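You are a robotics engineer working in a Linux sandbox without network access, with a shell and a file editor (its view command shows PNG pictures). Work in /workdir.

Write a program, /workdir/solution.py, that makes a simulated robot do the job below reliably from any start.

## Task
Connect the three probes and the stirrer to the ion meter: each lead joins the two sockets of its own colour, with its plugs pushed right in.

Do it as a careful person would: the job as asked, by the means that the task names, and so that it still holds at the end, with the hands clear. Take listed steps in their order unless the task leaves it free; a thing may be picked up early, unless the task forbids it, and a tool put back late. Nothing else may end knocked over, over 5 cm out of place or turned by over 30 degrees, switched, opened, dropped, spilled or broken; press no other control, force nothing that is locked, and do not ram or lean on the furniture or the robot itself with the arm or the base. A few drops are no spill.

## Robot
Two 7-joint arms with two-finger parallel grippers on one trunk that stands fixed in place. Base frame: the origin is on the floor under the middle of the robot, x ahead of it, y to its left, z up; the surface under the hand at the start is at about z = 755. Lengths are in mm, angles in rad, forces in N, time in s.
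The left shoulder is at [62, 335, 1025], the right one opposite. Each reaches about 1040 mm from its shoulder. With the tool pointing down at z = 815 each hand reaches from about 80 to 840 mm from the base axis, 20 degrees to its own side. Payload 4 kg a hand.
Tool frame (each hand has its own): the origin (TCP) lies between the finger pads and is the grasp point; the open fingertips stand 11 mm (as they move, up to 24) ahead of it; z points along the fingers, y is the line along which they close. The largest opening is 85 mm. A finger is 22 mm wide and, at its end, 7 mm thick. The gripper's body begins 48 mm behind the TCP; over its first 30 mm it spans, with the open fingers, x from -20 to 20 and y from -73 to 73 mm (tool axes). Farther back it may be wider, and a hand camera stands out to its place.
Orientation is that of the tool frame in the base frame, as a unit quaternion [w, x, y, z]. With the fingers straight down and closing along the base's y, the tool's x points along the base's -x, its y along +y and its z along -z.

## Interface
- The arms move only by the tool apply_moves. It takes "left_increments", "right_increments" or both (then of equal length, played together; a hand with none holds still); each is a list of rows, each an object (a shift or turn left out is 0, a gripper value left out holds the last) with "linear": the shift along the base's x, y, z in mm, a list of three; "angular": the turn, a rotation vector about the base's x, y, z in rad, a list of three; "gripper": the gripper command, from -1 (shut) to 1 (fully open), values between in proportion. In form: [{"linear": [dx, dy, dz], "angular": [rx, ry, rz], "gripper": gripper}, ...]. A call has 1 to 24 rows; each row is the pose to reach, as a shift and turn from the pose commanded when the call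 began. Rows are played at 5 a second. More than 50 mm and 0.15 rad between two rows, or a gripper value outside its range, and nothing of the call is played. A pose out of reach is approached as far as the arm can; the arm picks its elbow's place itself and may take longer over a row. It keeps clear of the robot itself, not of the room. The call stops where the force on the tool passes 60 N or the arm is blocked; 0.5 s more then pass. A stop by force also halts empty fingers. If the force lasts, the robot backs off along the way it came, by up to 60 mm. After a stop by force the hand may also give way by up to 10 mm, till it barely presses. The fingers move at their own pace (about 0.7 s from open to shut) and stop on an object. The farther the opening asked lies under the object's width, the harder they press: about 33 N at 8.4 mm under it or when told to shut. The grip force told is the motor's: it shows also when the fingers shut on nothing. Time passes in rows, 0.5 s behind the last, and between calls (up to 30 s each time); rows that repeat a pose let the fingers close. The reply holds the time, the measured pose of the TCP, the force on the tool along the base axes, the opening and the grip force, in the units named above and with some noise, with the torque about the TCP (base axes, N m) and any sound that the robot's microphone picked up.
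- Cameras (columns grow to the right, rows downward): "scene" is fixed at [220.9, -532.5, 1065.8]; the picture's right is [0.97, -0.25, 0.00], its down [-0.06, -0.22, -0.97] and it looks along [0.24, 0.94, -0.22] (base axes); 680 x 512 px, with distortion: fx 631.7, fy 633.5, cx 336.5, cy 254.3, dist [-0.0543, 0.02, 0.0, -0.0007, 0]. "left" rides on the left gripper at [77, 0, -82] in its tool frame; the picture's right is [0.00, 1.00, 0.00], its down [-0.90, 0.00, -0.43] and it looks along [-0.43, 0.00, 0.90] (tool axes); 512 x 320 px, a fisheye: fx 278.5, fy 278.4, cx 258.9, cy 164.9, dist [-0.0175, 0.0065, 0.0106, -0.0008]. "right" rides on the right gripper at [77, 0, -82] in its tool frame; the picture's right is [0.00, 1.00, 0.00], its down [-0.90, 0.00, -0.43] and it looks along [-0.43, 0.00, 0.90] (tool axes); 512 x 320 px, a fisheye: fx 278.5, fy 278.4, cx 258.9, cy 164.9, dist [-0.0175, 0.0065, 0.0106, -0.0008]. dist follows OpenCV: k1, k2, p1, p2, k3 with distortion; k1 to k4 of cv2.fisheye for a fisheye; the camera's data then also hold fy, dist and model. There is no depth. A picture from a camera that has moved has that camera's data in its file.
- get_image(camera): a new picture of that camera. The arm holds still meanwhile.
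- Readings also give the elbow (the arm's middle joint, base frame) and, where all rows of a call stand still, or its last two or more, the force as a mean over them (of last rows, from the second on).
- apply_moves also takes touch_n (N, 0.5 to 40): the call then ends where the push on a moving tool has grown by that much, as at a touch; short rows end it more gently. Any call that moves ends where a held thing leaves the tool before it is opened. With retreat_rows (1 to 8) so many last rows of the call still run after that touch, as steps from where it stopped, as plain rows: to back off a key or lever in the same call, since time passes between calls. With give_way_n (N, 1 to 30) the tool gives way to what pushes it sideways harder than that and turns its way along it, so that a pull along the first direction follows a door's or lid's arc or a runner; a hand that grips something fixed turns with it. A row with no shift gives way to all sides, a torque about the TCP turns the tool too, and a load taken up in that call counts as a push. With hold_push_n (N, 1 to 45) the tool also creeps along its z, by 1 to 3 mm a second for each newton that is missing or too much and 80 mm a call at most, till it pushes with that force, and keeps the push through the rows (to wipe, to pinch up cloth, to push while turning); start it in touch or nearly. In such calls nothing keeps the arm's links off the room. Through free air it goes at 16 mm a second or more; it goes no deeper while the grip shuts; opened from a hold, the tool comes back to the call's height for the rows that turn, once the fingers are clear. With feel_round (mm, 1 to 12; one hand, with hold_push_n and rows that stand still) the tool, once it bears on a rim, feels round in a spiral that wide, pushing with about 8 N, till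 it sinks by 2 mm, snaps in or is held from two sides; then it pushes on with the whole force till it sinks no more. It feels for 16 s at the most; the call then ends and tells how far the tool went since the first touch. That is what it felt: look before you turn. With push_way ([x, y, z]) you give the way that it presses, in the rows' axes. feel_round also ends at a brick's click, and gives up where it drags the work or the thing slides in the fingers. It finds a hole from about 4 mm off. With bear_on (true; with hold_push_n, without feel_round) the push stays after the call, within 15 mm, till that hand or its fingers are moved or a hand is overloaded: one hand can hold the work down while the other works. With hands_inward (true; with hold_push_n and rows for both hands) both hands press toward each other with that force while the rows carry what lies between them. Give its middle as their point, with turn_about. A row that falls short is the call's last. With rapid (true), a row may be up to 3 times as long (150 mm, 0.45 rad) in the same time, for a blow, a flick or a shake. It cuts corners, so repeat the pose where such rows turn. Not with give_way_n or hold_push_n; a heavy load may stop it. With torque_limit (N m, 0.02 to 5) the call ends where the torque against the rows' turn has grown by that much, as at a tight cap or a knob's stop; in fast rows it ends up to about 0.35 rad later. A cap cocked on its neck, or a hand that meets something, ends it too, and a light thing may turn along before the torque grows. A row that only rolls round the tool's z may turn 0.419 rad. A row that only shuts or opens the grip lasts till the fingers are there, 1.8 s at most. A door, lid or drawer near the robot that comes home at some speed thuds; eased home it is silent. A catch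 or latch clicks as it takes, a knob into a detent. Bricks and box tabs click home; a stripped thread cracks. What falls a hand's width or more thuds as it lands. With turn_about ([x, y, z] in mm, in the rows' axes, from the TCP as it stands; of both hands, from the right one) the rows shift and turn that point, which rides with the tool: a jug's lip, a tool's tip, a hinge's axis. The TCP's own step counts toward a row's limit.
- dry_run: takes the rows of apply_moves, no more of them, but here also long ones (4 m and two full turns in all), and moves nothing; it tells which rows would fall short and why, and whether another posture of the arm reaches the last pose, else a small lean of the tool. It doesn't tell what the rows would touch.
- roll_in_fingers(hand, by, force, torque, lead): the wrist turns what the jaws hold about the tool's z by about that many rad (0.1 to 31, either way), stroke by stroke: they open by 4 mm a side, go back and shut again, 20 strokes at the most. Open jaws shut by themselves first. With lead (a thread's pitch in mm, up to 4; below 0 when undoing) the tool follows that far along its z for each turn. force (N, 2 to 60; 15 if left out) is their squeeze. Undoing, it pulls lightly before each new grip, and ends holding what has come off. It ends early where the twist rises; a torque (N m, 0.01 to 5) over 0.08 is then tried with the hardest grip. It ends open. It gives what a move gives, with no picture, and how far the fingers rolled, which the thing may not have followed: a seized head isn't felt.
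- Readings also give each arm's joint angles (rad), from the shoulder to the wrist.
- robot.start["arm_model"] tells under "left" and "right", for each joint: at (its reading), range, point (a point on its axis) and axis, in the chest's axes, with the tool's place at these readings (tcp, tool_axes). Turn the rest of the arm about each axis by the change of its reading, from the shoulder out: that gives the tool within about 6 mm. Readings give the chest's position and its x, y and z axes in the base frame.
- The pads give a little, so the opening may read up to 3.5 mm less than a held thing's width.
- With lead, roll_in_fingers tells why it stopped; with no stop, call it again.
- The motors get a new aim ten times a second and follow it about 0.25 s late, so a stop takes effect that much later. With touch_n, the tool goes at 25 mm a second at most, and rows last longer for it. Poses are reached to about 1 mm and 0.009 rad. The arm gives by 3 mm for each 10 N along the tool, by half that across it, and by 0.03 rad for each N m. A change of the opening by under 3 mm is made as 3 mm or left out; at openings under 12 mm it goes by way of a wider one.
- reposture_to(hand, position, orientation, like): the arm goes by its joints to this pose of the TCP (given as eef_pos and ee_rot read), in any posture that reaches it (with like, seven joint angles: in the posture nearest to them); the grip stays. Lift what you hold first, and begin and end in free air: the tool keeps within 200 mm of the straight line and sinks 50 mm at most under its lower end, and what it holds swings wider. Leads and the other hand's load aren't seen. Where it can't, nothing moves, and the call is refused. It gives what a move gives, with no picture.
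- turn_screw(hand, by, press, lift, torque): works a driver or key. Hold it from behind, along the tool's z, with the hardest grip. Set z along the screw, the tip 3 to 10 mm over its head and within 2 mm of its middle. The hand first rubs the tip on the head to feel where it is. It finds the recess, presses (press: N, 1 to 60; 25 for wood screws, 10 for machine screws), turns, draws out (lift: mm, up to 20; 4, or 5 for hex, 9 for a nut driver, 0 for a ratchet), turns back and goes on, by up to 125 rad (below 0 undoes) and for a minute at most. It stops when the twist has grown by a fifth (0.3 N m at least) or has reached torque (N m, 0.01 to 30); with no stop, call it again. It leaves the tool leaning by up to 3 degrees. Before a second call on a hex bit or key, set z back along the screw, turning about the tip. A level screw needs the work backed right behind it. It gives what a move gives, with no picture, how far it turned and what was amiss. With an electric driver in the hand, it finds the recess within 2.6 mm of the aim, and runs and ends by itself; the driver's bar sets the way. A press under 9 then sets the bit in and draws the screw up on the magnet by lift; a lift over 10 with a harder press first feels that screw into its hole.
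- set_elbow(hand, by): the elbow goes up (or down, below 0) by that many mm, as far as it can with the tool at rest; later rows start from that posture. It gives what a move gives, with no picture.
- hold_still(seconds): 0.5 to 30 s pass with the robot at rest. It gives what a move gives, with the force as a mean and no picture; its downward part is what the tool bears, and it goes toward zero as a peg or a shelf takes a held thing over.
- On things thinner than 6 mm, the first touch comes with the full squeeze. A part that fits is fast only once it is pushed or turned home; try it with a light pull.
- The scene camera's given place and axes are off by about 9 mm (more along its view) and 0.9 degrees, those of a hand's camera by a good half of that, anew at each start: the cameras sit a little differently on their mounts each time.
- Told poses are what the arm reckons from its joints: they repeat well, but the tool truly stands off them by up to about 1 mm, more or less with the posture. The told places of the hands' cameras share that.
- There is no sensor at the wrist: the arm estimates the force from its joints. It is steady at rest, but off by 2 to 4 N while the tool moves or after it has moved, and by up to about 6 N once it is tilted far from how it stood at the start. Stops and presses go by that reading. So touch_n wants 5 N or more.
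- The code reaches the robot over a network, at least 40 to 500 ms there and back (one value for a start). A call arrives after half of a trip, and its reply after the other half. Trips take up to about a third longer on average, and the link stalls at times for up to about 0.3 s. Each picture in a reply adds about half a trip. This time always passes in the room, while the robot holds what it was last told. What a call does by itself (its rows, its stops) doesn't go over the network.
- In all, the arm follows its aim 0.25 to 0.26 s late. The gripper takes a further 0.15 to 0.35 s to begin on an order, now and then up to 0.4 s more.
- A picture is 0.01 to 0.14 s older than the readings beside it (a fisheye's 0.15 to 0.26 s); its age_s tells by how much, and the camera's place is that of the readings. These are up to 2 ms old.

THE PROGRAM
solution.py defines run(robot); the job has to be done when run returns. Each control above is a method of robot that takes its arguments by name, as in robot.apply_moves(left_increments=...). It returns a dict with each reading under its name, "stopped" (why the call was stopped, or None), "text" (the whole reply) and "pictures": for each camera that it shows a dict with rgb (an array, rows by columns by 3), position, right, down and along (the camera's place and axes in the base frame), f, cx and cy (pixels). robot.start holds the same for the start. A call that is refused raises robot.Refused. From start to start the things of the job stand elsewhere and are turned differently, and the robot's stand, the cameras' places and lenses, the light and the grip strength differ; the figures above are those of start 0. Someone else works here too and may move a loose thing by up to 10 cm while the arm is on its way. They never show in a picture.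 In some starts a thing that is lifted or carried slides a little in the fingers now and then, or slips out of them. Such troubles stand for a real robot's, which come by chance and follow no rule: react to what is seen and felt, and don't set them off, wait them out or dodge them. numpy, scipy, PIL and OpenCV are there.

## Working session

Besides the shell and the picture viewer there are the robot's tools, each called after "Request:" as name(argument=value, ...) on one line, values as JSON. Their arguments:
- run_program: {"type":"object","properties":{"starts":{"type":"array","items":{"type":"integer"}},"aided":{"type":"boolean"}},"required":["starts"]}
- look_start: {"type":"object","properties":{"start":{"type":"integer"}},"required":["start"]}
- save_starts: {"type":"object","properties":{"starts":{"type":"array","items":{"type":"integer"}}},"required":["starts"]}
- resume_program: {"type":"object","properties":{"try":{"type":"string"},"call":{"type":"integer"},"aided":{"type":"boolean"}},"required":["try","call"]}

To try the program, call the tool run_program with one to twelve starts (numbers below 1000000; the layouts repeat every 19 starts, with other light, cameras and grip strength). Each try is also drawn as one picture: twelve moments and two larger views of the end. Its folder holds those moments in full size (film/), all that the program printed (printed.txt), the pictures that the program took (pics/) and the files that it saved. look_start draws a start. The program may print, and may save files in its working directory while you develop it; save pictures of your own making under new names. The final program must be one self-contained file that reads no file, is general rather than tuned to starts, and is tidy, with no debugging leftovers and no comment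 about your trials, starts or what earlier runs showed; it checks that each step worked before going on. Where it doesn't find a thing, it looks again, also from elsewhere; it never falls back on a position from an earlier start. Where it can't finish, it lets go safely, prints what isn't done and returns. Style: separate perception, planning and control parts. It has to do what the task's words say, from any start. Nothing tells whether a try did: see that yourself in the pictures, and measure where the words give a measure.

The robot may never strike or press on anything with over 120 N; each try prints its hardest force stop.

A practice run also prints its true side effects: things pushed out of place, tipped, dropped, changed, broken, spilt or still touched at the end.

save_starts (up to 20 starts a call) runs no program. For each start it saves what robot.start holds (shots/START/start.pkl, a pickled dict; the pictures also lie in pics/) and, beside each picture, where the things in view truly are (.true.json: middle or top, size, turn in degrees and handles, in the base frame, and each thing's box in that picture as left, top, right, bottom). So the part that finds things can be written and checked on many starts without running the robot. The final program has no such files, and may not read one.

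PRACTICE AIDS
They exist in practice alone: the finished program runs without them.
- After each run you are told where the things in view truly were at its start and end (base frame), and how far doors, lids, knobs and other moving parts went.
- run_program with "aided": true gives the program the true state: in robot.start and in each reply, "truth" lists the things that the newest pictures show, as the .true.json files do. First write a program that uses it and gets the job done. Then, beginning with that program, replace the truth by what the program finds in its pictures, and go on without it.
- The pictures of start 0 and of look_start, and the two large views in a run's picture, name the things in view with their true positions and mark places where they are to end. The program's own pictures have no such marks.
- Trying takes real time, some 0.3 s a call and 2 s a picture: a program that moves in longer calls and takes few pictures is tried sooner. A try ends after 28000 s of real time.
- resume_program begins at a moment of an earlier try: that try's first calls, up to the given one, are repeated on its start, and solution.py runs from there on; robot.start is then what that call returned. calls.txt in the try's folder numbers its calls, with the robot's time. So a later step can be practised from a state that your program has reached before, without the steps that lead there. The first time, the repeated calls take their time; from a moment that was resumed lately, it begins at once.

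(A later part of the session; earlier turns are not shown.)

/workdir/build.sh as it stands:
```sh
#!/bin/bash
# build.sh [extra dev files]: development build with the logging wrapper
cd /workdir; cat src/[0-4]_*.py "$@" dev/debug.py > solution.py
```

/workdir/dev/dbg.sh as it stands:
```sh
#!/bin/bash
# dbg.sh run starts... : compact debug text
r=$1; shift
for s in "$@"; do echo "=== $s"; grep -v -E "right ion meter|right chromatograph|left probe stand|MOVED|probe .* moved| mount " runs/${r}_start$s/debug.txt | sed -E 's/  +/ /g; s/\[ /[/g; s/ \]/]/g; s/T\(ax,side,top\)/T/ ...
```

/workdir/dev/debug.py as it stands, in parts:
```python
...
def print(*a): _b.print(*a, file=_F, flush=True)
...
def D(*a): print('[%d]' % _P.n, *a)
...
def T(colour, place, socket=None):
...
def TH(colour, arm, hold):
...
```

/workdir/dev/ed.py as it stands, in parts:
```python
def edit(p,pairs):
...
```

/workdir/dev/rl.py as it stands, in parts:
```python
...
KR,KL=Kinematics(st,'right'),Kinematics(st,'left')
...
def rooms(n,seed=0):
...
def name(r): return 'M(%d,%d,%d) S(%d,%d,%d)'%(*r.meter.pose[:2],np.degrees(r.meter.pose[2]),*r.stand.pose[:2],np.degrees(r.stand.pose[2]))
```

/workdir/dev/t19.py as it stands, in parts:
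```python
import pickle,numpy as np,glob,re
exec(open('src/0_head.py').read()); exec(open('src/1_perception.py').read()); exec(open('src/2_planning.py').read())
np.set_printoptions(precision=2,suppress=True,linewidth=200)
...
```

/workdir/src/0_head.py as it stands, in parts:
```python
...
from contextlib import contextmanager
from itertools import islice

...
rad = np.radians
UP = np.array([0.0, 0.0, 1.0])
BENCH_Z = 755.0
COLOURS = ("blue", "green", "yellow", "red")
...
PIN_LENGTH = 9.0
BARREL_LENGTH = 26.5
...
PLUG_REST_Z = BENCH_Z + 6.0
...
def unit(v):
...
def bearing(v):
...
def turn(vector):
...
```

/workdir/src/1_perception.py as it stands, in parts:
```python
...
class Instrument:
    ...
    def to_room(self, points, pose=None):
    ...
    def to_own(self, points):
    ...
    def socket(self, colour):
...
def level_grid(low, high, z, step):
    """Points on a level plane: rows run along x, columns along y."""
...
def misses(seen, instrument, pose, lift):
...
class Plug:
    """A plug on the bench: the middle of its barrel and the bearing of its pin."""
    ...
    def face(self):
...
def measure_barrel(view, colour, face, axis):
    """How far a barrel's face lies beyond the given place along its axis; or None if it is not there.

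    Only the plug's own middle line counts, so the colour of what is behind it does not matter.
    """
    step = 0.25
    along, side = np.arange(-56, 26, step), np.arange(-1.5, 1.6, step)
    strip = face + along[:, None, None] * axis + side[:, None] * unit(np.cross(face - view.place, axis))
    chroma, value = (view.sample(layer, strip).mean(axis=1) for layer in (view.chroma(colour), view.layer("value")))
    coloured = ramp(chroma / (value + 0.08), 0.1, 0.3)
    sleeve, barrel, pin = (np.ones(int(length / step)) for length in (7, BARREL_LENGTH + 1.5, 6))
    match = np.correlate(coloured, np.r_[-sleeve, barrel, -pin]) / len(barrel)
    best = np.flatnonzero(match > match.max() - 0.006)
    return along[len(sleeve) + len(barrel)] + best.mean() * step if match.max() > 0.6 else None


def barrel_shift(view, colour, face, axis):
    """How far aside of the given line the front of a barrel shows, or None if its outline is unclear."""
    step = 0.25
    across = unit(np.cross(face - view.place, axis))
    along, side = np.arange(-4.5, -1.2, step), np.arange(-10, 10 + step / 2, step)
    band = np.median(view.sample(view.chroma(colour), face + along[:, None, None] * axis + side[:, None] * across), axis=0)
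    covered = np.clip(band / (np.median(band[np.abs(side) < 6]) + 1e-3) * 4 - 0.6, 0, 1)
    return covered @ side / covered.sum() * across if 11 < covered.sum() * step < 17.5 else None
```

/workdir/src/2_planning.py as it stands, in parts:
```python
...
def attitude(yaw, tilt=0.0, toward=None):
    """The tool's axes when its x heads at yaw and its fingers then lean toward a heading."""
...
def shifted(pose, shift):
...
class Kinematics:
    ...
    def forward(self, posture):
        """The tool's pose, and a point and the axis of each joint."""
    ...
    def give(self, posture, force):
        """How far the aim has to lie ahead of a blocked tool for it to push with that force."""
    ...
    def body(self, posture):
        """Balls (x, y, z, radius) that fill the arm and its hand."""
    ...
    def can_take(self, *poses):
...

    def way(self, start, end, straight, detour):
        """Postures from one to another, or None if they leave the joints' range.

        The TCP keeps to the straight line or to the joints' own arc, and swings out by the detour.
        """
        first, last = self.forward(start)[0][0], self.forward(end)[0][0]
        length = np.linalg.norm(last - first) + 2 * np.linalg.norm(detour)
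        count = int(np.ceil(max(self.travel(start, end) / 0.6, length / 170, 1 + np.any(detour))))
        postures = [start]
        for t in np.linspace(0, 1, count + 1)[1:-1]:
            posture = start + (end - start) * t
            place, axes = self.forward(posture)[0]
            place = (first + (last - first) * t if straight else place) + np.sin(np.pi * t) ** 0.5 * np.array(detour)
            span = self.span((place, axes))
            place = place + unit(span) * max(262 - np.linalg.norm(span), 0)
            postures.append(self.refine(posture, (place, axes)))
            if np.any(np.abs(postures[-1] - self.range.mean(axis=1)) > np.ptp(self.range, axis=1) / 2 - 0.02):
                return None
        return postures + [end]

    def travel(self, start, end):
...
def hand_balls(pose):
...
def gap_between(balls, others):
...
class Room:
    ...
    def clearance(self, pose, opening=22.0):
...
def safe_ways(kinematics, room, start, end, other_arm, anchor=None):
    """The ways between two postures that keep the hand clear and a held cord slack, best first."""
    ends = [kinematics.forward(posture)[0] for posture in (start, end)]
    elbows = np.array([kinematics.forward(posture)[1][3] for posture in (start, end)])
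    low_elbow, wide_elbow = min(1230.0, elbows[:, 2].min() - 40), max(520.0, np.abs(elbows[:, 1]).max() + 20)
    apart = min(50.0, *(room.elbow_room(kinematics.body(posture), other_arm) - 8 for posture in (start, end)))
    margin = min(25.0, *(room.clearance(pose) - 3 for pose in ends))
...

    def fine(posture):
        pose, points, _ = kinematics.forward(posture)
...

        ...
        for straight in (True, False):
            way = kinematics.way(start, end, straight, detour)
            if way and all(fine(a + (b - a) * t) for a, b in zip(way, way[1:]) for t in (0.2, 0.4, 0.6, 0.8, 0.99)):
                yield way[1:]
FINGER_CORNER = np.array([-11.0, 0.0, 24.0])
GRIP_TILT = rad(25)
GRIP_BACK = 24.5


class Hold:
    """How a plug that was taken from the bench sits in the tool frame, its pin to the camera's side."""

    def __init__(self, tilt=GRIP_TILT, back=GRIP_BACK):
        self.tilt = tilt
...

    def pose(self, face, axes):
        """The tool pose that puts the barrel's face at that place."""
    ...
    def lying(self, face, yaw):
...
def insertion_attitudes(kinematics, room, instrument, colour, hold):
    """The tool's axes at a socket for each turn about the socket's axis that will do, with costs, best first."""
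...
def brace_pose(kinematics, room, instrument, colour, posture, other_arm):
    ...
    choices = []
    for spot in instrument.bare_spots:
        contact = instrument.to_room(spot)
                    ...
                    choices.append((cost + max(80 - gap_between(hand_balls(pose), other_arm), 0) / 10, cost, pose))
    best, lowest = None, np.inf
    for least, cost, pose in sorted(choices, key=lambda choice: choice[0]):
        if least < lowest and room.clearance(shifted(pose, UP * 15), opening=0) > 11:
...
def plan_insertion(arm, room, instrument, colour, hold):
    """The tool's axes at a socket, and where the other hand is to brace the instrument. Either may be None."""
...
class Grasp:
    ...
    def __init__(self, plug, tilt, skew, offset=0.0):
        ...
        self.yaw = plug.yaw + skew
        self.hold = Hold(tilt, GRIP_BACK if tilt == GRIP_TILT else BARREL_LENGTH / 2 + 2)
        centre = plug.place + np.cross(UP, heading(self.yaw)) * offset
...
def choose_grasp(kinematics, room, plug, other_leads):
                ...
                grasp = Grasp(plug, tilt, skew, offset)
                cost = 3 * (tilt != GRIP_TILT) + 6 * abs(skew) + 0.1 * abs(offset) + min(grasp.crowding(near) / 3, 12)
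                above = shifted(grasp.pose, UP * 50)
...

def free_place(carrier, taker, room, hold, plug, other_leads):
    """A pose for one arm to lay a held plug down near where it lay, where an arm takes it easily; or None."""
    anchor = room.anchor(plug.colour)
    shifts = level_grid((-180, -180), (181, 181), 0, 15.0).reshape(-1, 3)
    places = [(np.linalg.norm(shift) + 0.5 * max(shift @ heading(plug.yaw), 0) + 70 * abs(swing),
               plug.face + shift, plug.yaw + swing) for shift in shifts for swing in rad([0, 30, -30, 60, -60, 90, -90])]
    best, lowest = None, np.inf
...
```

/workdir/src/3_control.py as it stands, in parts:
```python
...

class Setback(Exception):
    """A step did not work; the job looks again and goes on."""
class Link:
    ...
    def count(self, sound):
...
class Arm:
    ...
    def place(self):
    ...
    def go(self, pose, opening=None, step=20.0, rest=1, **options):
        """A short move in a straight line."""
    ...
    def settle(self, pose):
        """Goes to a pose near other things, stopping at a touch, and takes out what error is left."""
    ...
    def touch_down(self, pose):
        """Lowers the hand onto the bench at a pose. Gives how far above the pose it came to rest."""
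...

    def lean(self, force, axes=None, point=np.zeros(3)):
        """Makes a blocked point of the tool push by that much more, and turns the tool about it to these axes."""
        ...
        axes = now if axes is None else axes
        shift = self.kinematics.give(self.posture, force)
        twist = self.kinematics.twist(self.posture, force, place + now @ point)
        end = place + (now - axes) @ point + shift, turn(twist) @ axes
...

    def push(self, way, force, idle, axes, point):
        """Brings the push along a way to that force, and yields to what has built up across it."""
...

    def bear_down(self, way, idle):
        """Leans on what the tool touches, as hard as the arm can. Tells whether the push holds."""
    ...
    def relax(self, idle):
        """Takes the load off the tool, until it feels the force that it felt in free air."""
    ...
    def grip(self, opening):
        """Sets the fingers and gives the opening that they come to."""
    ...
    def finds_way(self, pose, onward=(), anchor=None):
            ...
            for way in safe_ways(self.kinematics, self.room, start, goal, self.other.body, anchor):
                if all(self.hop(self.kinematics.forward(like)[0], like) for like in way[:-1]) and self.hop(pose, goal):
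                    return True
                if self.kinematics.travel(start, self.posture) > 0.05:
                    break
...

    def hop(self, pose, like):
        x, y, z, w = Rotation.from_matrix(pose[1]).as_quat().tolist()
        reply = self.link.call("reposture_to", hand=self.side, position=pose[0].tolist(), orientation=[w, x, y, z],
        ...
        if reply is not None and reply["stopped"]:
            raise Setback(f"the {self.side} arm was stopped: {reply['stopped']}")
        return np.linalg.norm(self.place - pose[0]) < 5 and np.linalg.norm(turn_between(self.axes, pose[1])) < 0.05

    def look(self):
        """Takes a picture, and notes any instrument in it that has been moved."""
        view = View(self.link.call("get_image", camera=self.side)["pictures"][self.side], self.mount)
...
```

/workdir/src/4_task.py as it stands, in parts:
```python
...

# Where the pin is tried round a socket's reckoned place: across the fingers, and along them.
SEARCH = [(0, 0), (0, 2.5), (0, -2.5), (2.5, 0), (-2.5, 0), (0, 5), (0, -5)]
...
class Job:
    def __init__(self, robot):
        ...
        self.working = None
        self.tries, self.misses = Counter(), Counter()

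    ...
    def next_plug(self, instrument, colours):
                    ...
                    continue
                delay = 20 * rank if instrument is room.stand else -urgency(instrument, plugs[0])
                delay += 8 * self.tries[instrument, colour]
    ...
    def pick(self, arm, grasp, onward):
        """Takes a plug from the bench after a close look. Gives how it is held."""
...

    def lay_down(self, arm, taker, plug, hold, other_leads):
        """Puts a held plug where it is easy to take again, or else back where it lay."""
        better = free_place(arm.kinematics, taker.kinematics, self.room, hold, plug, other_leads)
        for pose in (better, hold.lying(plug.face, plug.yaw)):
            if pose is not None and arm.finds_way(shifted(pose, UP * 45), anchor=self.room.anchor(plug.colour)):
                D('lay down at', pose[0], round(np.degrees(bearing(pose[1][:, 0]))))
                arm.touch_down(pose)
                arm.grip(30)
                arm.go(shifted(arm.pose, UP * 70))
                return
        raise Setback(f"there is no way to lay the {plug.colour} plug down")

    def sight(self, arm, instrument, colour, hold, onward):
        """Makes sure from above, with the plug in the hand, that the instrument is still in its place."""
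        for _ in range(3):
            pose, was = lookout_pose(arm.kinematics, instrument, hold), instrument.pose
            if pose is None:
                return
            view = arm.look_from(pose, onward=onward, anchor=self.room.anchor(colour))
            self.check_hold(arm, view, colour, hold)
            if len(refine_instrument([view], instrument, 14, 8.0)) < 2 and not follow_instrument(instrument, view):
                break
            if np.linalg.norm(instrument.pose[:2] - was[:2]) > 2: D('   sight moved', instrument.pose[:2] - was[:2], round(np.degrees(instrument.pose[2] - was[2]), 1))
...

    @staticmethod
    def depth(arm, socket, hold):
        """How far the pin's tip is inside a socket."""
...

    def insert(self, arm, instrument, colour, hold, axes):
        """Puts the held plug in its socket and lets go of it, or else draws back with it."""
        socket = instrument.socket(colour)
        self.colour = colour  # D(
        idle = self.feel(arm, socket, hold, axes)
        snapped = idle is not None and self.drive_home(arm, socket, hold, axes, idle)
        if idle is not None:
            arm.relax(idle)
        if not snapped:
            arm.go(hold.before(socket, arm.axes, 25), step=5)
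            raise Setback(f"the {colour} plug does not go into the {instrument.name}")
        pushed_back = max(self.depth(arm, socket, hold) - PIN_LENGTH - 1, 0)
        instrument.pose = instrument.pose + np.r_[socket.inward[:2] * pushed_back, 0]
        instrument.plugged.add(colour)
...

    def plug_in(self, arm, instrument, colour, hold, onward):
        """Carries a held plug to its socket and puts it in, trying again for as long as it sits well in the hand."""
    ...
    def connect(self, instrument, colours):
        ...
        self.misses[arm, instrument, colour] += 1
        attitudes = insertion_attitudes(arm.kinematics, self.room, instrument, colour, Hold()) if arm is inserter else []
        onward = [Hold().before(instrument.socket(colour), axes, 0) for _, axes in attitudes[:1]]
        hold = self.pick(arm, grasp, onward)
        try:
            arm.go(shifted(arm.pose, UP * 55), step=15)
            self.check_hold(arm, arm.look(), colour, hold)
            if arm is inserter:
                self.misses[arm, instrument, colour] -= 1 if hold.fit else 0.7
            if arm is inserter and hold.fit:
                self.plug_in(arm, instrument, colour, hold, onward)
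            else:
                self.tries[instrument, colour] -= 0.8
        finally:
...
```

```bash
cd /workdir && W=175 dev/dbg.sh 019 10 | sed -n '/^\[2[89][0-9]\]/,/^\[39[0-9]\]/p' | grep -v -E "cost|push (5|2)" | head -20;  W=150 dev/dbg.sh 019 0 | sed -n '/^\[3[7-9][0-9]\]/,$p' | grep -E "pick|lay|not|red" | head -30; cat > dev/feel.py <<'E'
import re,sys,glob
for f in sorted(glob.glob(f'runs/{sys.argv[1]}_start*/debug.txt')):
    L=open(f).read().split('\n'); out=[]
    for i,l in enumerate(L):
        if ' feel ' in l:
            n=[float(x) for x in re.findall(r'-?\d+\.?\d*',l.split('feel')[1].replace('T(ax,side,top)',''))]
            m=re.findall(r'(-?[\d.]+)@(\d+)',L[i+1])
            out.append('%.1f/%s'%(n[2],m[2][0] if len(m)>2 else '-')+'(%.1f,%.1f)'%(n[3],n[4]))
    print(f.split('/')[1][9:],*out)
E
python3 dev/feel.py 019
```

```text
[282] push 1 0 5.8@5 7.3@8 10.9@8 SNAP tip [11.2 0.9 0.] F [-17.4 -2.6 -2.8] T [0.4 -0. 0.3] tilt 90
[309] pick right red [554.5 351.8] 62 T [556.0, 352.0, 761.0] 152.0 90
[315] height -0.2 opening 11.9 grip 44.0
[330] brace [105.1 -0.1 129.8] F [7.9 3.9 29.9] gap 107
[334] feel 0 0 tip [1.8 -0.7 1.8] F [-9.3 0.4 1.8] T [0.6 0.4 0.] tilt 89
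[340] push 1 0 1.9@4 2.0@11 2.0@18 2.1@17 5.8@16 6.0@24 JAM tip [6. 0. 4.7] F [-24.1 -1.1 -0.7] T [-0.5 0.2 -1.2] tilt 81
[375] push 11 0 9.1@5 10.1@9 10.9@12 SNAP tip [11.7 0. 6.1] F [-16.8 0.3 -2.8] T [-1.9 0.1 -1.4] tilt 90
[381] lay down at [488. 366.5 779.2] 64
[397] red right [509.4 407.6] 47 cost 6.6 +4.8
[397] red left [509.4 407.6] 47 cost 10.0 +4.8
[405] pick right red [509.5 407.3] 47 tilt/skew [38. 0.] 0.0 cost 3.0 T [510.0, 407.0, 761.0] 137.0 90
[417] lay down at [488.9 371.2 781.] 47
[431] red right [510.4 404.6] 43 cost 8.4 +6.4
[431] red left [510.4 404.6] 43 cost 10.0 +6.4
[439] pick right red [510.3 404.6] 45 tilt/skew [38. 0.] 0.0 cost 3.0 T [511.0, 404.0, 761.0] 133.0 90
[450] lay down at [489.2 368.3 781.] 43
[466] red right [512. 404.3] 42 cost 10.2 +8.0
[466] red left [512. 404.3] 42 cost 10.0 +8.0
[470] pick left red [511.9 404.4] 43 T [512.0, 404.0, 761.0] 132.0 90
[482] lay down at [487.5 367.7 781.7] 42
[491] red right [511.5 403.7] 42 cost 10.2 +9.6
[491] red left [511.5 403.7] 42 cost 16.0 +9.6
[499] pick right red [511.6 403.4] 41 tilt/skew [38. 0.] 0.0 cost 3.0 T [511.0, 403.0, 761.0] 131.0 90
[510] lay down at [490.4 368. 781.] 42
[524] red right [505.3 392.3] 34 cost 10.0 +11.2
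[524] red left [505.3 392.3] 34 cost 16.0 +11.2
[531] pick left yellow [426.1 495.6] 69 T [427.0, 495.0, 761.0] -22.0 90
# 543 reposture_to REFUSED it found no way there; nothing moved
[566] red right [509.6 397.9] 37 cost 11.1 +11.2
[566] red left [509.6 397.9] 37 cost 16.0 +11.2
[570] pick left green [526. 499.2] 57 T [526.0, 498.0, 761.0] -35.0 90
[600] red right [548.6 417.8] 47 cost 12.3 +11.2
[600] red left [548.6 417.8] 47 cost 16.6 +11.2
[604] pick left blue [465.9 518.4] 63 T [466.0, 518.0, 761.0] 152.0 90
[638] red right [549. 417.7] 48 cost 12.3 +11.2
[638] red left [549. 417.7] 48 cost 17.0 +11.2
[647] pick right red [549.2 418.4] 45 tilt/skew [50. 0.] 2.5 cost 3.2 T [549.0, 418.0, 761.0] 137.0 90
0 2.7/4.5(-0.0,0.3) 3.3/6.9(0.1,0.8) 3.0/7.3(0.0,0.4) 3.5/9.4(0.0,0.4) 2.8/4.3(0.0,-0.6) 2.3/4.6(-0.1,-0.0) 2.3/4.8(-0.5,0.2) 2.9/5.0(0.3,1.1)
1 3.1/5.4(-0.6,-0.1) 3.9/10.4(-0.4,0.4) 3.2/5.8(-0.5,-0.1) 3.1/5.4(-0.4,0.3) 3.5/5.7(-0.8,0.1) 2.0/7.7(-0.9,-0.1) 2.7/5.8(-0.8,0.0) 2.0/2.7(-1.5,0.4)
10 4.4/10.2(0.0,0.2) 3.9/6.8(0.1,0.1) 3.1/5.3(0.0,0.7) 4.6/10.9(0.6,-0.3) 1.8/2.0(-0.7,1.8) 2.5/4.3(0.1,-0.4) 3.4/5.5(0.1,0.3) 4.1/5.6(-0.0,-0.3)
14 2.5/4.3(0.3,0.3) 3.2/5.5(0.2,0.7) 2.8/4.3(0.3,0.3) 3.5/5.8(0.2,0.1) 1.2/-(-0.2,0.6) 2.6/3.4(-0.1,1.8) 2.2/8.0(0.5,-0.3) 2.7/-(0.8,0.0) 2.4/7.6(0.3,0.3) 2.4/6.0(0.2,0.8)
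17 3.6/6.9(-0.7,-0.2) 3.0/9.6(-0.6,0.7) 3.5/8.1(-0.5,0.7) 3.2/9.4(-0.6,0.2) 2.8/5.3(-0.9,0.2) 1.4/2.2(-0.6,-1.7) 2.8/7.7(-0.1,0.7) 2.3/3.4(-0.8,0.3)
2 2.7/4.6(0.6,0.2) 3.0/5.5(0.3,-0.1) 3.8/9.3(0.4,0.2) 3.5/10.2(0.5,0.0) 4.5/8.9(-0.1,0.5) 2.7/4.8(0.1,0.1) 3.3/9.3(0.3,-0.2) 2.5/4.8(-0.2,0.3)
3 1.3/-(-0.9,-0.7) 2.1/4.1(-0.9,0.9) 2.0/4.5(-0.5,0.1) 2.5/4.8(-0.6,0.3) 2.7/5.0(-0.1,0.2) 2.1/3.9(-0.3,0.3) 2.6/3.9(-0.2,-0.2) 3.1/6.5(-0.1,-0.1) 1.8/4.2(-0.2,-0.5)
4 3.9/9.8(-0.3,0.2) 2.5/4.8(0.0,0.3) 4.0/10.0(-0.5,0.4) 3.0/4.8(-0.1,0.4) 3.2/5.0(-0.4,0.2) 2.7/5.0(-0.0,-0.3) 1.8/3.2(0.1,0.1) 1.3/3.2(-0.2,-0.2)
```

```bash
cd /workdir && cat dev/t18.py dev/rl.py | head -60; cat dev/load.py | head -30
```

```text
exec(open('/workdir/dev/rl.py').read())
class A:
    def __init__(s,K,q): s.kinematics=K; s.posture=q; s.body=K.body(q)
R,L=A(KR,qR),A(KL,qL); R.other=L; L.other=R
for room in rooms(int(sys.argv[1])):
    t=time.time(); out=[]
    for ins,c in [(room.meter,c) for c in ('blue','red')]+[(room.stand,c) for c in COLOURS[::-1]]:
        room.meter.plugged=set(COLOURS)-({c} if ins is room.meter else set())
        arm=L if ins.sockets[c].upright else R
        ax,b=plan_insertion(arm,room,ins,c,Hold()); s=ins.socket(c)
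        if ax is None: out.append(c[0]+':NONE'); continue
        txt=c[0]
        if not s.upright:
            roll=np.degrees(turn_between(attitude(ins.pose[2],GRIP_TILT),ax)@s.inward); txt+='%d'%round(roll)
            if lookout_pose(KR,ins,Hold()) is None: txt+=' NOLOOK'
            if b is None: txt+=' NOBRACE'
            else:
                g=KR.choose(qR,[Hold().before(s,ax,35),Hold().before(s,ax,0)],room,L.body); gb=KL.choose(qL,[shifted(b,UP*40),b],room,KR.body(g))
                w=next(safe_ways(KL,room,qL,gb,KR.body(g)),None)
                txt+=' y%d g%d%s'%(round(ins.to_own(b[0]+b[1]@FINGER_CORNER)[1]),gap_between(KL.body(gb),KR.body(g)),'' if w else ' NOWAY')
        out.append(txt); ins.plugged.add(c)
    print(name(room),' | '.join(out),'t',round(time.time()-t),flush=True)
exec(open('/workdir/dev/load.py').read())
exec(open('/workdir/src/4_task.py').read().split('class Job')[0])
st=pickle.load(open('/workdir/shots/0/start.pkl','rb'))
KR,KL=Kinematics(st,'right'),Kinematics(st,'left')
far=np.array([[0,0,-5000,1.]])
qL=KL.choose(np.array(st['left_joint angles']),[PARKED['left']],Room(),far); qR=KR.choose(np.array(st['right_joint angles']),[PARKED['right']],Room(),far)
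KNOWN=[((628.7,160.6,-12.4),(586,388,7),(575,-60)),((499,124,-7),(511,345,-2),(475,-110)),((692,89,-5),(690,281,32),(625,-160)),((529,44,14),(497,283,14),(475,-160)),((587,98,-23),(580,310,0),(525,-110)),((600,62,-8),(646,260,2),(575,-160))]
def make(mp,sp,sw):
    room=Room(); room.meter.pose=np.r_[mp[:2],rad(mp[2])]; room.stand.pose=np.r_[sp[:2],rad(sp[2])]; room.neighbour.pose=np.array([sw[0]+2,sw[1]+25,0.]); room.left=sw[1]+780; room.front=sw[0]-200
    return room
def rooms(n,seed=0):
    rng=np.random.default_rng(seed)
    for k in KNOWN: yield make(*k)
    while n:
        sw=rng.choice([475,525,525,575,575,625]),rng.choice([-60,-110,-160,-160])
        ym,ys=rng.uniform(-25,25),rng.uniform(-32,32)
        m=np.r_[sw[0]+rng.uniform(105,155),sw[1]+rng.uniform(190,245)]-85*heading(rad(ym))[:2]
        s=np.r_[sw[0]+rng.uniform(90,155),sw[1]+rng.uniform(405,500)]-80*heading(rad(ys))[:2]
        r=make((*m,ym),(*s,ys),sw)
        pts=r.meter.to_room([(x,y,30) for x in np.linspace(0,170,8) for y in (-105,105)])
        mp=r.meter.pose; r.meter.pose=None; d=r.distances(pts).min(); r.meter.pose=mp
        if d>12: n-=1; yield r
def name(r): return 'M(%d,%d,%d) S(%d,%d,%d)'%(*r.meter.pose[:2],np.degrees(r.meter.pose[2]),*r.stand.pose[:2],np.degrees(r.stand.pose[2]))
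import pickle,json,glob,time,sys,os
for f in sorted(glob.glob('/workdir/src/[0-2]_*.py')): exec(compile(open(f).read(),f,'exec'))
np.set_printoptions(precision=1,suppress=True,linewidth=170)
def load(run):
    """list of dicts per picture: call, side, pic, rd (readings), truth"""
    d=f'/workdir/runs/{run}'; log=pickle.load(open(d+'/log.pkl','rb'))
    files=[f for f in sorted(glob.glob(d+'/pics/*.png'),key=lambda f:int(os.path.basename(f).split('_')[0])) if not os.path.basename(f).startswith('000_')]
    out=[]; rd={}; k=0
    for n,(name,kw,rep) in enumerate(log):
        if 'time' in rep: rd=rep
        if name=='get_image':
            pic=dict(rep['pictures'][kw['camera']]); pic['rgb']=cv2.imread(files[k])[...,::-1].copy()
            assert kw['camera'] in files[k]
            out.append(dict(call=n,side=kw['camera'],pic=pic,rd=rd,truth=rep.get('truth'),file=files[k])); k+=1
    return out,log
def mont(ims,cols,out='/workdir/v/m.png'):
    h=max(i.shape[0] for i in ims); w=max(i.shape[1] for i in ims)
    ims=[(np.clip(i,0,1)*255).astype(np.uint8) if i.dtype!=np.uint8 else i for i in ims]
    ims=[np.dstack([i]*3) if i.ndim==2 else i for i in ims]
    ims=[np.pad(i,((0,h-i.shape[0]+2),(0,w-i.shape[1]+2),(0,0)),constant_values=128) for i in ims]
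    while len(ims)%cols: ims.append(np.zeros_like(ims[0]))
    cv2.imwrite(out,np.vstack([np.hstack(ims[i:i+cols]) for i in range(0,len(ims),cols)])[...,::-1])
```

```bash
cd /workdir && python3 - <<'E'
import pickle,numpy as np,glob
for f in sorted(glob.glob('runs/019_start*/log.pkl')):
    log=pickle.load(open(f,'rb'))
    v=[(round(float(np.linalg.norm(r[kw['hand']+'_contact_force'])),1),i) for i,(n,kw,r) in enumerate(log) if n=='reposture_to' and 'time' in r]
    print(f[5:-8],len(v),sorted(v)[::-1][:3],np.median([a for a,b in v]))
E
cat > /tmp/e.py <<'E'
exec(open('/workdir/dev/ed.py').read())
edit('src/1_perception.py',[
('''    strip = face + along[:, None, None] * axis + side[:, None] * unit(np.cross(face - view.place, axis))
    chroma, value''','''    across = unit(np.cross(face - view.place, axis))
    strip = face + np.cross(across, axis) * 5.0 + along[:, None, None] * axis + side[:, None] * across
    chroma, value'''),
])
edit('src/2_planning.py',[
('def way(self, start, end, straight, detour):','def way(self, start, end, straight, detour, stride):'),
('length / 170, 1 +','length / stride, 1 +'),
('way = kinematics.way(start, end, straight, detour)','way = kinematics.way(start, end, straight, detour, 170 if anchor is None else 55)'),
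('''            if way and all(fine(a + (b - a) * t) for a, b in zip(way, way[1:]) for t in (0.2, 0.4, 0.6, 0.8, 0.99)):''',
 '''            if way and all(fine(a + (b - a) * t) for a, b in zip(way, way[1:]) for t in checks):'''),
('''    def fine(posture):''','''    checks = (0.2, 0.4, 0.6, 0.8, 0.99) if anchor is None else (0.5, 0.99)

    def fine(posture):'''),
('GRIP_BACK = 24.5\n','GRIP_HEIGHT = PLUG_REST_Z - BENCH_Z\n'),
(('    def __init__(self, tilt=GRIP_TILT, back=GRIP_BACK):','    def pose(self, face, axes):'),
'''    def __init__(self, tilt=GRIP_TILT):
        self.tilt, self.square = tilt, True
        self.axis = np.array([np.cos(tilt), 0.0, np.sin(tilt)])
        self.top = np.array([np.sin(tilt), 0.0, -np.cos(tilt)])
        back = BARREL_LENGTH + 0.8 - GRIP_HEIGHT * np.tan(tilt)
        self.face = FINGER_CORNER + self.axis * back + self.top * GRIP_HEIGHT

    @property
    def tip(self):
        return self.face + self.axis * PIN_LENGTH

    @property
    def fit(self):
        """Whether the fingers hold enough of the barrel to push it home, and stay behind its face."""
        back = (self.face - FINGER_CORNER) @ self.axis
        return self.square and 22 * np.cos(self.tilt) + 1.5 < back < min(31, 18.5 + GRIP_HEIGHT / np.tan(self.tilt))

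'''),
('Hold(tilt, GRIP_BACK if tilt == GRIP_TILT else BARREL_LENGTH / 2 + 2)','Hold(tilt)'),
('cost = 3 * (tilt != GRIP_TILT) + 6','cost = 6 * abs(tilt - GRIP_TILT) + 6'),
(('    for spot in instrument.bare_spots:','    best, lowest = None, np.inf\n    for least'),
'''    for spot, tilt, swing, roll in product(instrument.bare_spots, range(20, 61, 10), range(-75, 76, 15), (0, 90, -90)):
        contact = instrument.to_room(spot)
        toward = bearing(contact - kinematics.shoulder) + rad(swing)
        axes = attitude(toward + rad(roll), rad(tilt), toward)
        pose = contact - axes @ (FINGER_CORNER if roll == 0 else (0, -np.sign(roll) * 7, FINGER_CORNER[2])), axes
        span = np.linalg.norm(kinematics.span(pose))
        if 280 < span < 712:
            cost = abs(spot[1] - instrument.sockets[colour].place[1]) / 14 + tilt / 30 + abs(roll) / 15
            cost += max(span - 670, 0) / 20
            choices.append((cost + max(80 - gap_between(hand_balls(pose), other_arm), 0) / 10, cost, pose))
'''),
('def free_place(carrier, taker, room, hold, plug, other_leads):','def free_place(carrier, taker, room, hold, plug, other_leads, least_shift):'),
('''    shifts = level_grid((-180, -180), (181, 181), 0, 15.0).reshape(-1, 3)
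''','''    shifts = level_grid((-180, -180), (181, 181), 0, 15.0).reshape(-1, 3)
    shifts = shifts[np.linalg.norm(shifts, axis=1) >= least_shift]
'''),
])
edit('src/0_head.py',[('import islice','import islice, product')])
edit('src/3_control.py',[
('''    def lean(self, force, axes=None, point=np.zeros(3)):''','''    def lean(self, force, axes=None, point=np.zeros(3), shift=0.0):'''),
('''        shift = self.kinematics.give(self.posture, force)
        twist''','''        shift = shift + self.kinematics.give(self.posture, force)
        twist'''),
(('    def push(self, way, force, idle, axes, point):','    def bear_down'),''),
('''                if all(self.hop(self.kinematics.forward(like)[0], like) for like in way[:-1]) and self.hop(pose, goal):
                    return True
''','''                poses = [self.kinematics.forward(like)[0] for like in way[:-1]] + [pose]
                if all(self.hop(*step, tethered=anchor is not None) for step in zip(poses, way)):
                    return True
'''),
(('    def hop(self, pose, like):','        x, y, z, w = Rotation'),'''    def hop(self, pose, like, tethered=False):
        """One leg of a long move. If it pulls a held lead taut, the arm goes back."""
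        before = self.pose, self.posture
'''),
('''            raise Setback(f"the {self.side} arm was stopped: {reply['stopped']}")
''','''            raise Setback(f"the {self.side} arm was stopped: {reply['stopped']}")
        if tethered and np.linalg.norm(self.force) > TAUT_CORD:
            self.hop(*before)
            raise Setback(f"the lead in the {self.side} hand is caught")
'''),
('class Setback','''TAUT_CORD = 11.0

# Where the pin is tried round a socket's reckoned place: across the fingers, and along them.
SEARCH = [(0, 0), (0, 2.5), (0, -2.5), (2.5, 0), (-2.5, 0), (0, 5), (0, -5)]

# How a plug is pushed until it goes home: lift and swing of its pin in degrees, and the most force.
PUSHES = [(1, 0, 26), (6, 0, 26), (-3, 0, 26), (12, 0, 26), (2, 4, 26), (2, -4, 26), (2, 0, 33), (19, 0, 26)]


class Setback'''),
])
s=open('src/3_control.py').read().rstrip('\n')+'''


class Insertion:
    """Puts the plug that an arm holds before a socket into it."""

    def __init__(self, arm, socket, hold, axes):
        self.arm, self.socket, self.hold, self.axes = arm, socket, hold, axes
        self.side, self.top = axes[:, 1], axes @ hold.top
        self.snaps = arm.link.count("snap")
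        self.idle, self.line = arm.force, None

    @property
    def tip(self):
        return self.arm.place + self.arm.axes @ self.hold.tip

    @property
    def depth(self):
        return (self.tip - self.socket.place) @ self.socket.inward

    @property
    def snapped(self):
        return self.arm.link.count("snap") > self.snaps

    def push(self, force, axes):
        """Brings the push to that force. The hand yields sideways, but not where the plug could tip over in it."""
        load, inward = self.arm.force - self.idle, self.socket.inward
        aside = load @ self.side - np.clip(load @ self.side, -2, 2)
        drift = 0.0 if self.line is None else (self.tip - self.line) @ self.top
        self.arm.lean(inward * (force + load @ inward) + self.side * 0.7 * aside, axes, self.hold.tip, -self.top * drift)
        self.trace = getattr(self, 'trace', []) + ['%.1f@%.0f' % (self.depth, (self.idle - self.arm.force) @ inward)]  # D(

    def note(self, *what):  # D(
        B = np.array([self.socket.inward, self.side, self.top])  # D(
        D('   ', *what, *self.trace, 'tip', (B @ (self.tip - self.socket.place))[1:], 'F', (B @ (self.arm.force - self.idle))[1:], TH(self.colour, self.arm, self.hold)); self.trace = []

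    def feel(self):
        """Tries the pin round the socket's place. Tells whether it has sunk in."""
        for aside, over in SEARCH:
            shift = self.side * aside + self.top * over
            self.arm.settle(self.hold.before(self.socket, self.axes, 3, shift))
            self.idle, self.line = self.arm.force, None
            self.arm.go(self.hold.before(self.socket, self.axes, -3, shift), step=2)
            self.push(6, self.axes)
            self.line, touched = self.tip, self.depth
            for force in (10, 14):
                if not self.snapped:
                    self.push(force, self.axes)
            self.note('feel', aside, over)  # D(
            if self.snapped or self.depth > min(touched + 0.4, 2.9):
                return True
            self.arm.relax(self.idle)
            self.arm.go(shifted(self.arm.pose, -self.socket.inward * 8))
        return False

    def drive_home(self):
        """Pushes harder and harder until the plug snaps in. One that jams is eased, turned and pushed again."""
        arm, hold = self.arm, self.hold
        strongest = arm.kinematics.strongest(arm.posture, self.socket.inward)
        force = 14
        for lift, swing, most in PUSHES:
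            axes = self.axes @ turn(np.cross(hold.axis, hold.top) * rad(lift) + hold.top * rad(swing))
            pose, most = hold.before(self.socket, axes, -5), min(most, strongest)
            if lift != PUSHES[0][0] and (arm.room.clearance(pose) < 0 or not arm.kinematics.can_take(pose)):
                continue
            for force in (*np.arange(force + 4, most - 1, 4.0), most, most):
                snapped = self.snapped
                self.push(force, axes)
                if snapped or not -1 < self.depth < 15:
                    self.note('SNAP' if self.snapped else 'LOST', lift, swing)  # D(
                    return
            if self.snapped:
                self.note('SNAP', lift, swing)  # D(
                return
            self.note('JAM', lift, swing)  # D(
            self.push(7, axes)
            force = 3
        hold.square = False

    def run(self):
        """Tells whether the plug has snapped in. If it has not, the hand has drawn back with it."""
        if self.feel():
            self.drive_home()
            self.arm.relax(self.idle)
        if not self.snapped:
            self.arm.go(self.hold.before(self.socket, self.arm.axes, 25), step=5)
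        return self.snapped

'''
open('src/3_control.py','w').write(s+'\n')
edit('src/4_task.py',[
(('# Where the pin is tried round','class Job'),'\n'),
("delay = 20 * rank if instrument is room.stand else","delay = 20 * rank - 40 * (colour == \"red\") if instrument is room.stand else"),
(('    def lay_down(self, arm, taker','    def sight(self, arm'),
'''    def lay_down(self, arm, taker, plug, hold, other_leads):
        """Puts a held plug where it is easy to take again; else back where it lay, or near its other end."""
        room, anchor = self.room, self.room.anchor(plug.colour)
        least_shift = 30 * self.laid[plug.colour, anchor is None]
        self.laid[plug.colour, anchor is None] += 1
        near = room.meter.to_room((-110, 130, GRIP_HEIGHT))
        for spot in (plug, Plug(plug.colour, near, np.pi / 2)):
            pose = free_place(arm.kinematics, taker.kinematics, room, hold, spot, other_leads, min(least_shift, 90))
            try:
                pose = pose or hold.lying(plug.face, plug.yaw)
                D('lay down at', pose[0], round(np.degrees(bearing(pose[1][:, 0]))))
                arm.travel(shifted(pose, UP * 45), anchor=anchor)
                arm.touch_down(pose)
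                arm.grip(30)
                arm.go(shifted(arm.pose, UP * 70))
                return
            except Setback as setback:
                print(setback)
                if not arm.holds_plug:
                    return

'''),
("self.tries, self.misses = Counter(), Counter()","self.tries, self.misses, self.laid = Counter(), Counter(), Counter()"),
(('    @staticmethod\n    def depth','    def plug_in(self'),
'''    def insert(self, arm, instrument, colour, hold, axes):
        """Puts the held plug in its socket and lets go of it."""
        insertion = Insertion(arm, instrument.socket(colour), hold, axes)
        insertion.colour = colour  # D(
        if not insertion.run():
            raise Setback(f"the {colour} plug does not go into the {instrument.name}")
        pushed_back = insertion.socket.inward * max(insertion.depth - PIN_LENGTH - 1, 0)
        instrument.pose = instrument.pose + np.r_[pushed_back[:2], 0]
        instrument.plugged.add(colour)
        arm.grip(28)
        arm.go(shifted(arm.pose, -axes[:, 2] * 60))

'''),
('''        attitudes = insertion_attitudes(arm.kinematics, self.room, instrument, colour, Hold()) if arm is inserter else []
        onward = [Hold().before(instrument.socket(colour), axes, 0) for _, axes in attitudes[:1]]
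        hold = self.pick(arm, grasp, onward)
''','''
        def seated(hold):
            attitudes = insertion_attitudes(arm.kinematics, self.room, instrument, colour, hold) if arm is inserter else []
            return [hold.before(instrument.socket(colour), axes, 0) for _, axes in attitudes[:1]]

        hold = self.pick(arm, grasp, seated(grasp.hold))
'''),
('''            if arm is inserter:
                self.misses[arm, instrument, colour] -= 1 if hold.fit else 0.7
            if arm is inserter and hold.fit:
                self.plug_in(arm, instrument, colour, hold, onward)
            else:
''','''            if hold.fit and seated(hold):
                self.misses[arm, instrument, colour] -= 1
                self.plug_in(arm, instrument, colour, hold, seated(hold))
            else:
                self.misses[arm, instrument, colour] -= 0.7 * (arm is inserter)
'''),
])
E
python3 /tmp/e.py && ./build.sh && python3 -c "import solution" && rm -f debug.txt; sed -i "s/'feel' in\|xx//" dev/feel.py; cat > dev/t20.py <<'E'
exec(open('/workdir/dev/rl.py').read())
class A:
    def __init__(s,K,q): s.kinematics=K; s.posture=q; s.body=K.body(q)
R,L=A(KR,qR),A(KL,qL); R.other=L; L.other=R
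for room in rooms(int(sys.argv[1])):
    t=time.time(); out=[]; room.meter.plugged=set(COLOURS)
    for tilt in (12,38,50):
        o=''
        for ins,c in [(room.meter,'blue'),(room.meter,'red'),(room.stand,'red'),(room.stand,'yellow'),(room.stand,'green'),(room.stand,'blue')]:
            room.meter.plugged=set(COLOURS)-({c} if ins is room.meter else set())
            arm=L if ins.sockets[c].upright else R
            o+='+' if insertion_attitudes(arm.kinematics,room,ins,c,Hold(rad(tilt))) else '-'
            if ins is room.stand: ins.plugged.add(c)
        room.stand.plugged=set(); out.append(o)
    room.stand.plugged=set(COLOURS[:3]); t=time.time()
    ax,b=plan_insertion(R,room,room.stand,'red',Hold())
    if b is not None:
        cs=[b[0]+b[1]@(x,y,24) for x in(-11,11) for y in (-7,7)]; out.append(str(room.stand.to_own(min(cs,key=lambda c:c[2]))))
    print(name(room),*out,'t',round(time.time()-t,1),flush=True)
E
python3 dev/t20.py 4
```

```text
019_start0 261 [(7.0, 546), (6.1, 619), (5.6, 581)] 2.3
019_start1 182 [(3.9, 191), (3.8, 343), (3.7, 307)] 1.7
019_start10 187 [(4.0, 429), (3.9, 26), (3.7, 505)] 1.5
019_start14 233 [(26.5, 703), (26.4, 704), (26.4, 702)] 1.9
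019_start17 177 [(4.1, 500), (3.9, 498), (3.4, 499)] 1.6
019_start2 170 [(4.4, 80), (3.8, 369), (3.5, 48)] 1.9
019_start3 199 [(4.1, 236), (4.1, 44), (4.0, 503)] 1.6
019_start4 216 [(3.6, 549), (3.6, 391), (3.4, 375)] 1.5
M(628,160,-12) S(586,388,7) ++++++ ++++++ ++++++ [114.6  46.5  65. ] t 3.5
M(499,124,-7) S(511,345,-2) ++++++ ++++++ ++++++ [ 94.2   2.3 130. ] t 4.2
M(692,89,-5) S(690,281,32) ++-+++ ++++++ ++++++ [131.8  48.5  65. ] t 0.4
M(529,44,14) S(497,283,14) ++++++ ++++++ ++++++ [ 94.    0.3 130. ] t 3.1
M(587,98,-23) S(580,310,0) ++++++ ++++++ ++++++ [ 94.3  -2.5 130. ] t 2.5
M(600,62,-8) S(646,260,2) ++-+++ ++++++ ++++++ [ 94.1  -1.4 130. ] t 0.6
M(647,91,-11) S(704,341,-29) ++++++ ++++++ ++++++ [118.1 -49.   65. ] t 1.3
M(526,138,8) S(550,425,9) ++++++ ++++++ ++++++ [114.6 -46.5  65. ] t 4.1
M(565,26,7) S(583,278,12) ++++++ ++++++ ++++++ [116.   0. 130.] t 1.6
M(591,100,0) S(579,291,24) ++-+++ ++++++ ++++++ [132.   49.5  65. ] t 0.8
```

```bash
cd /workdir
./build.sh
```

```text
(no output)
```

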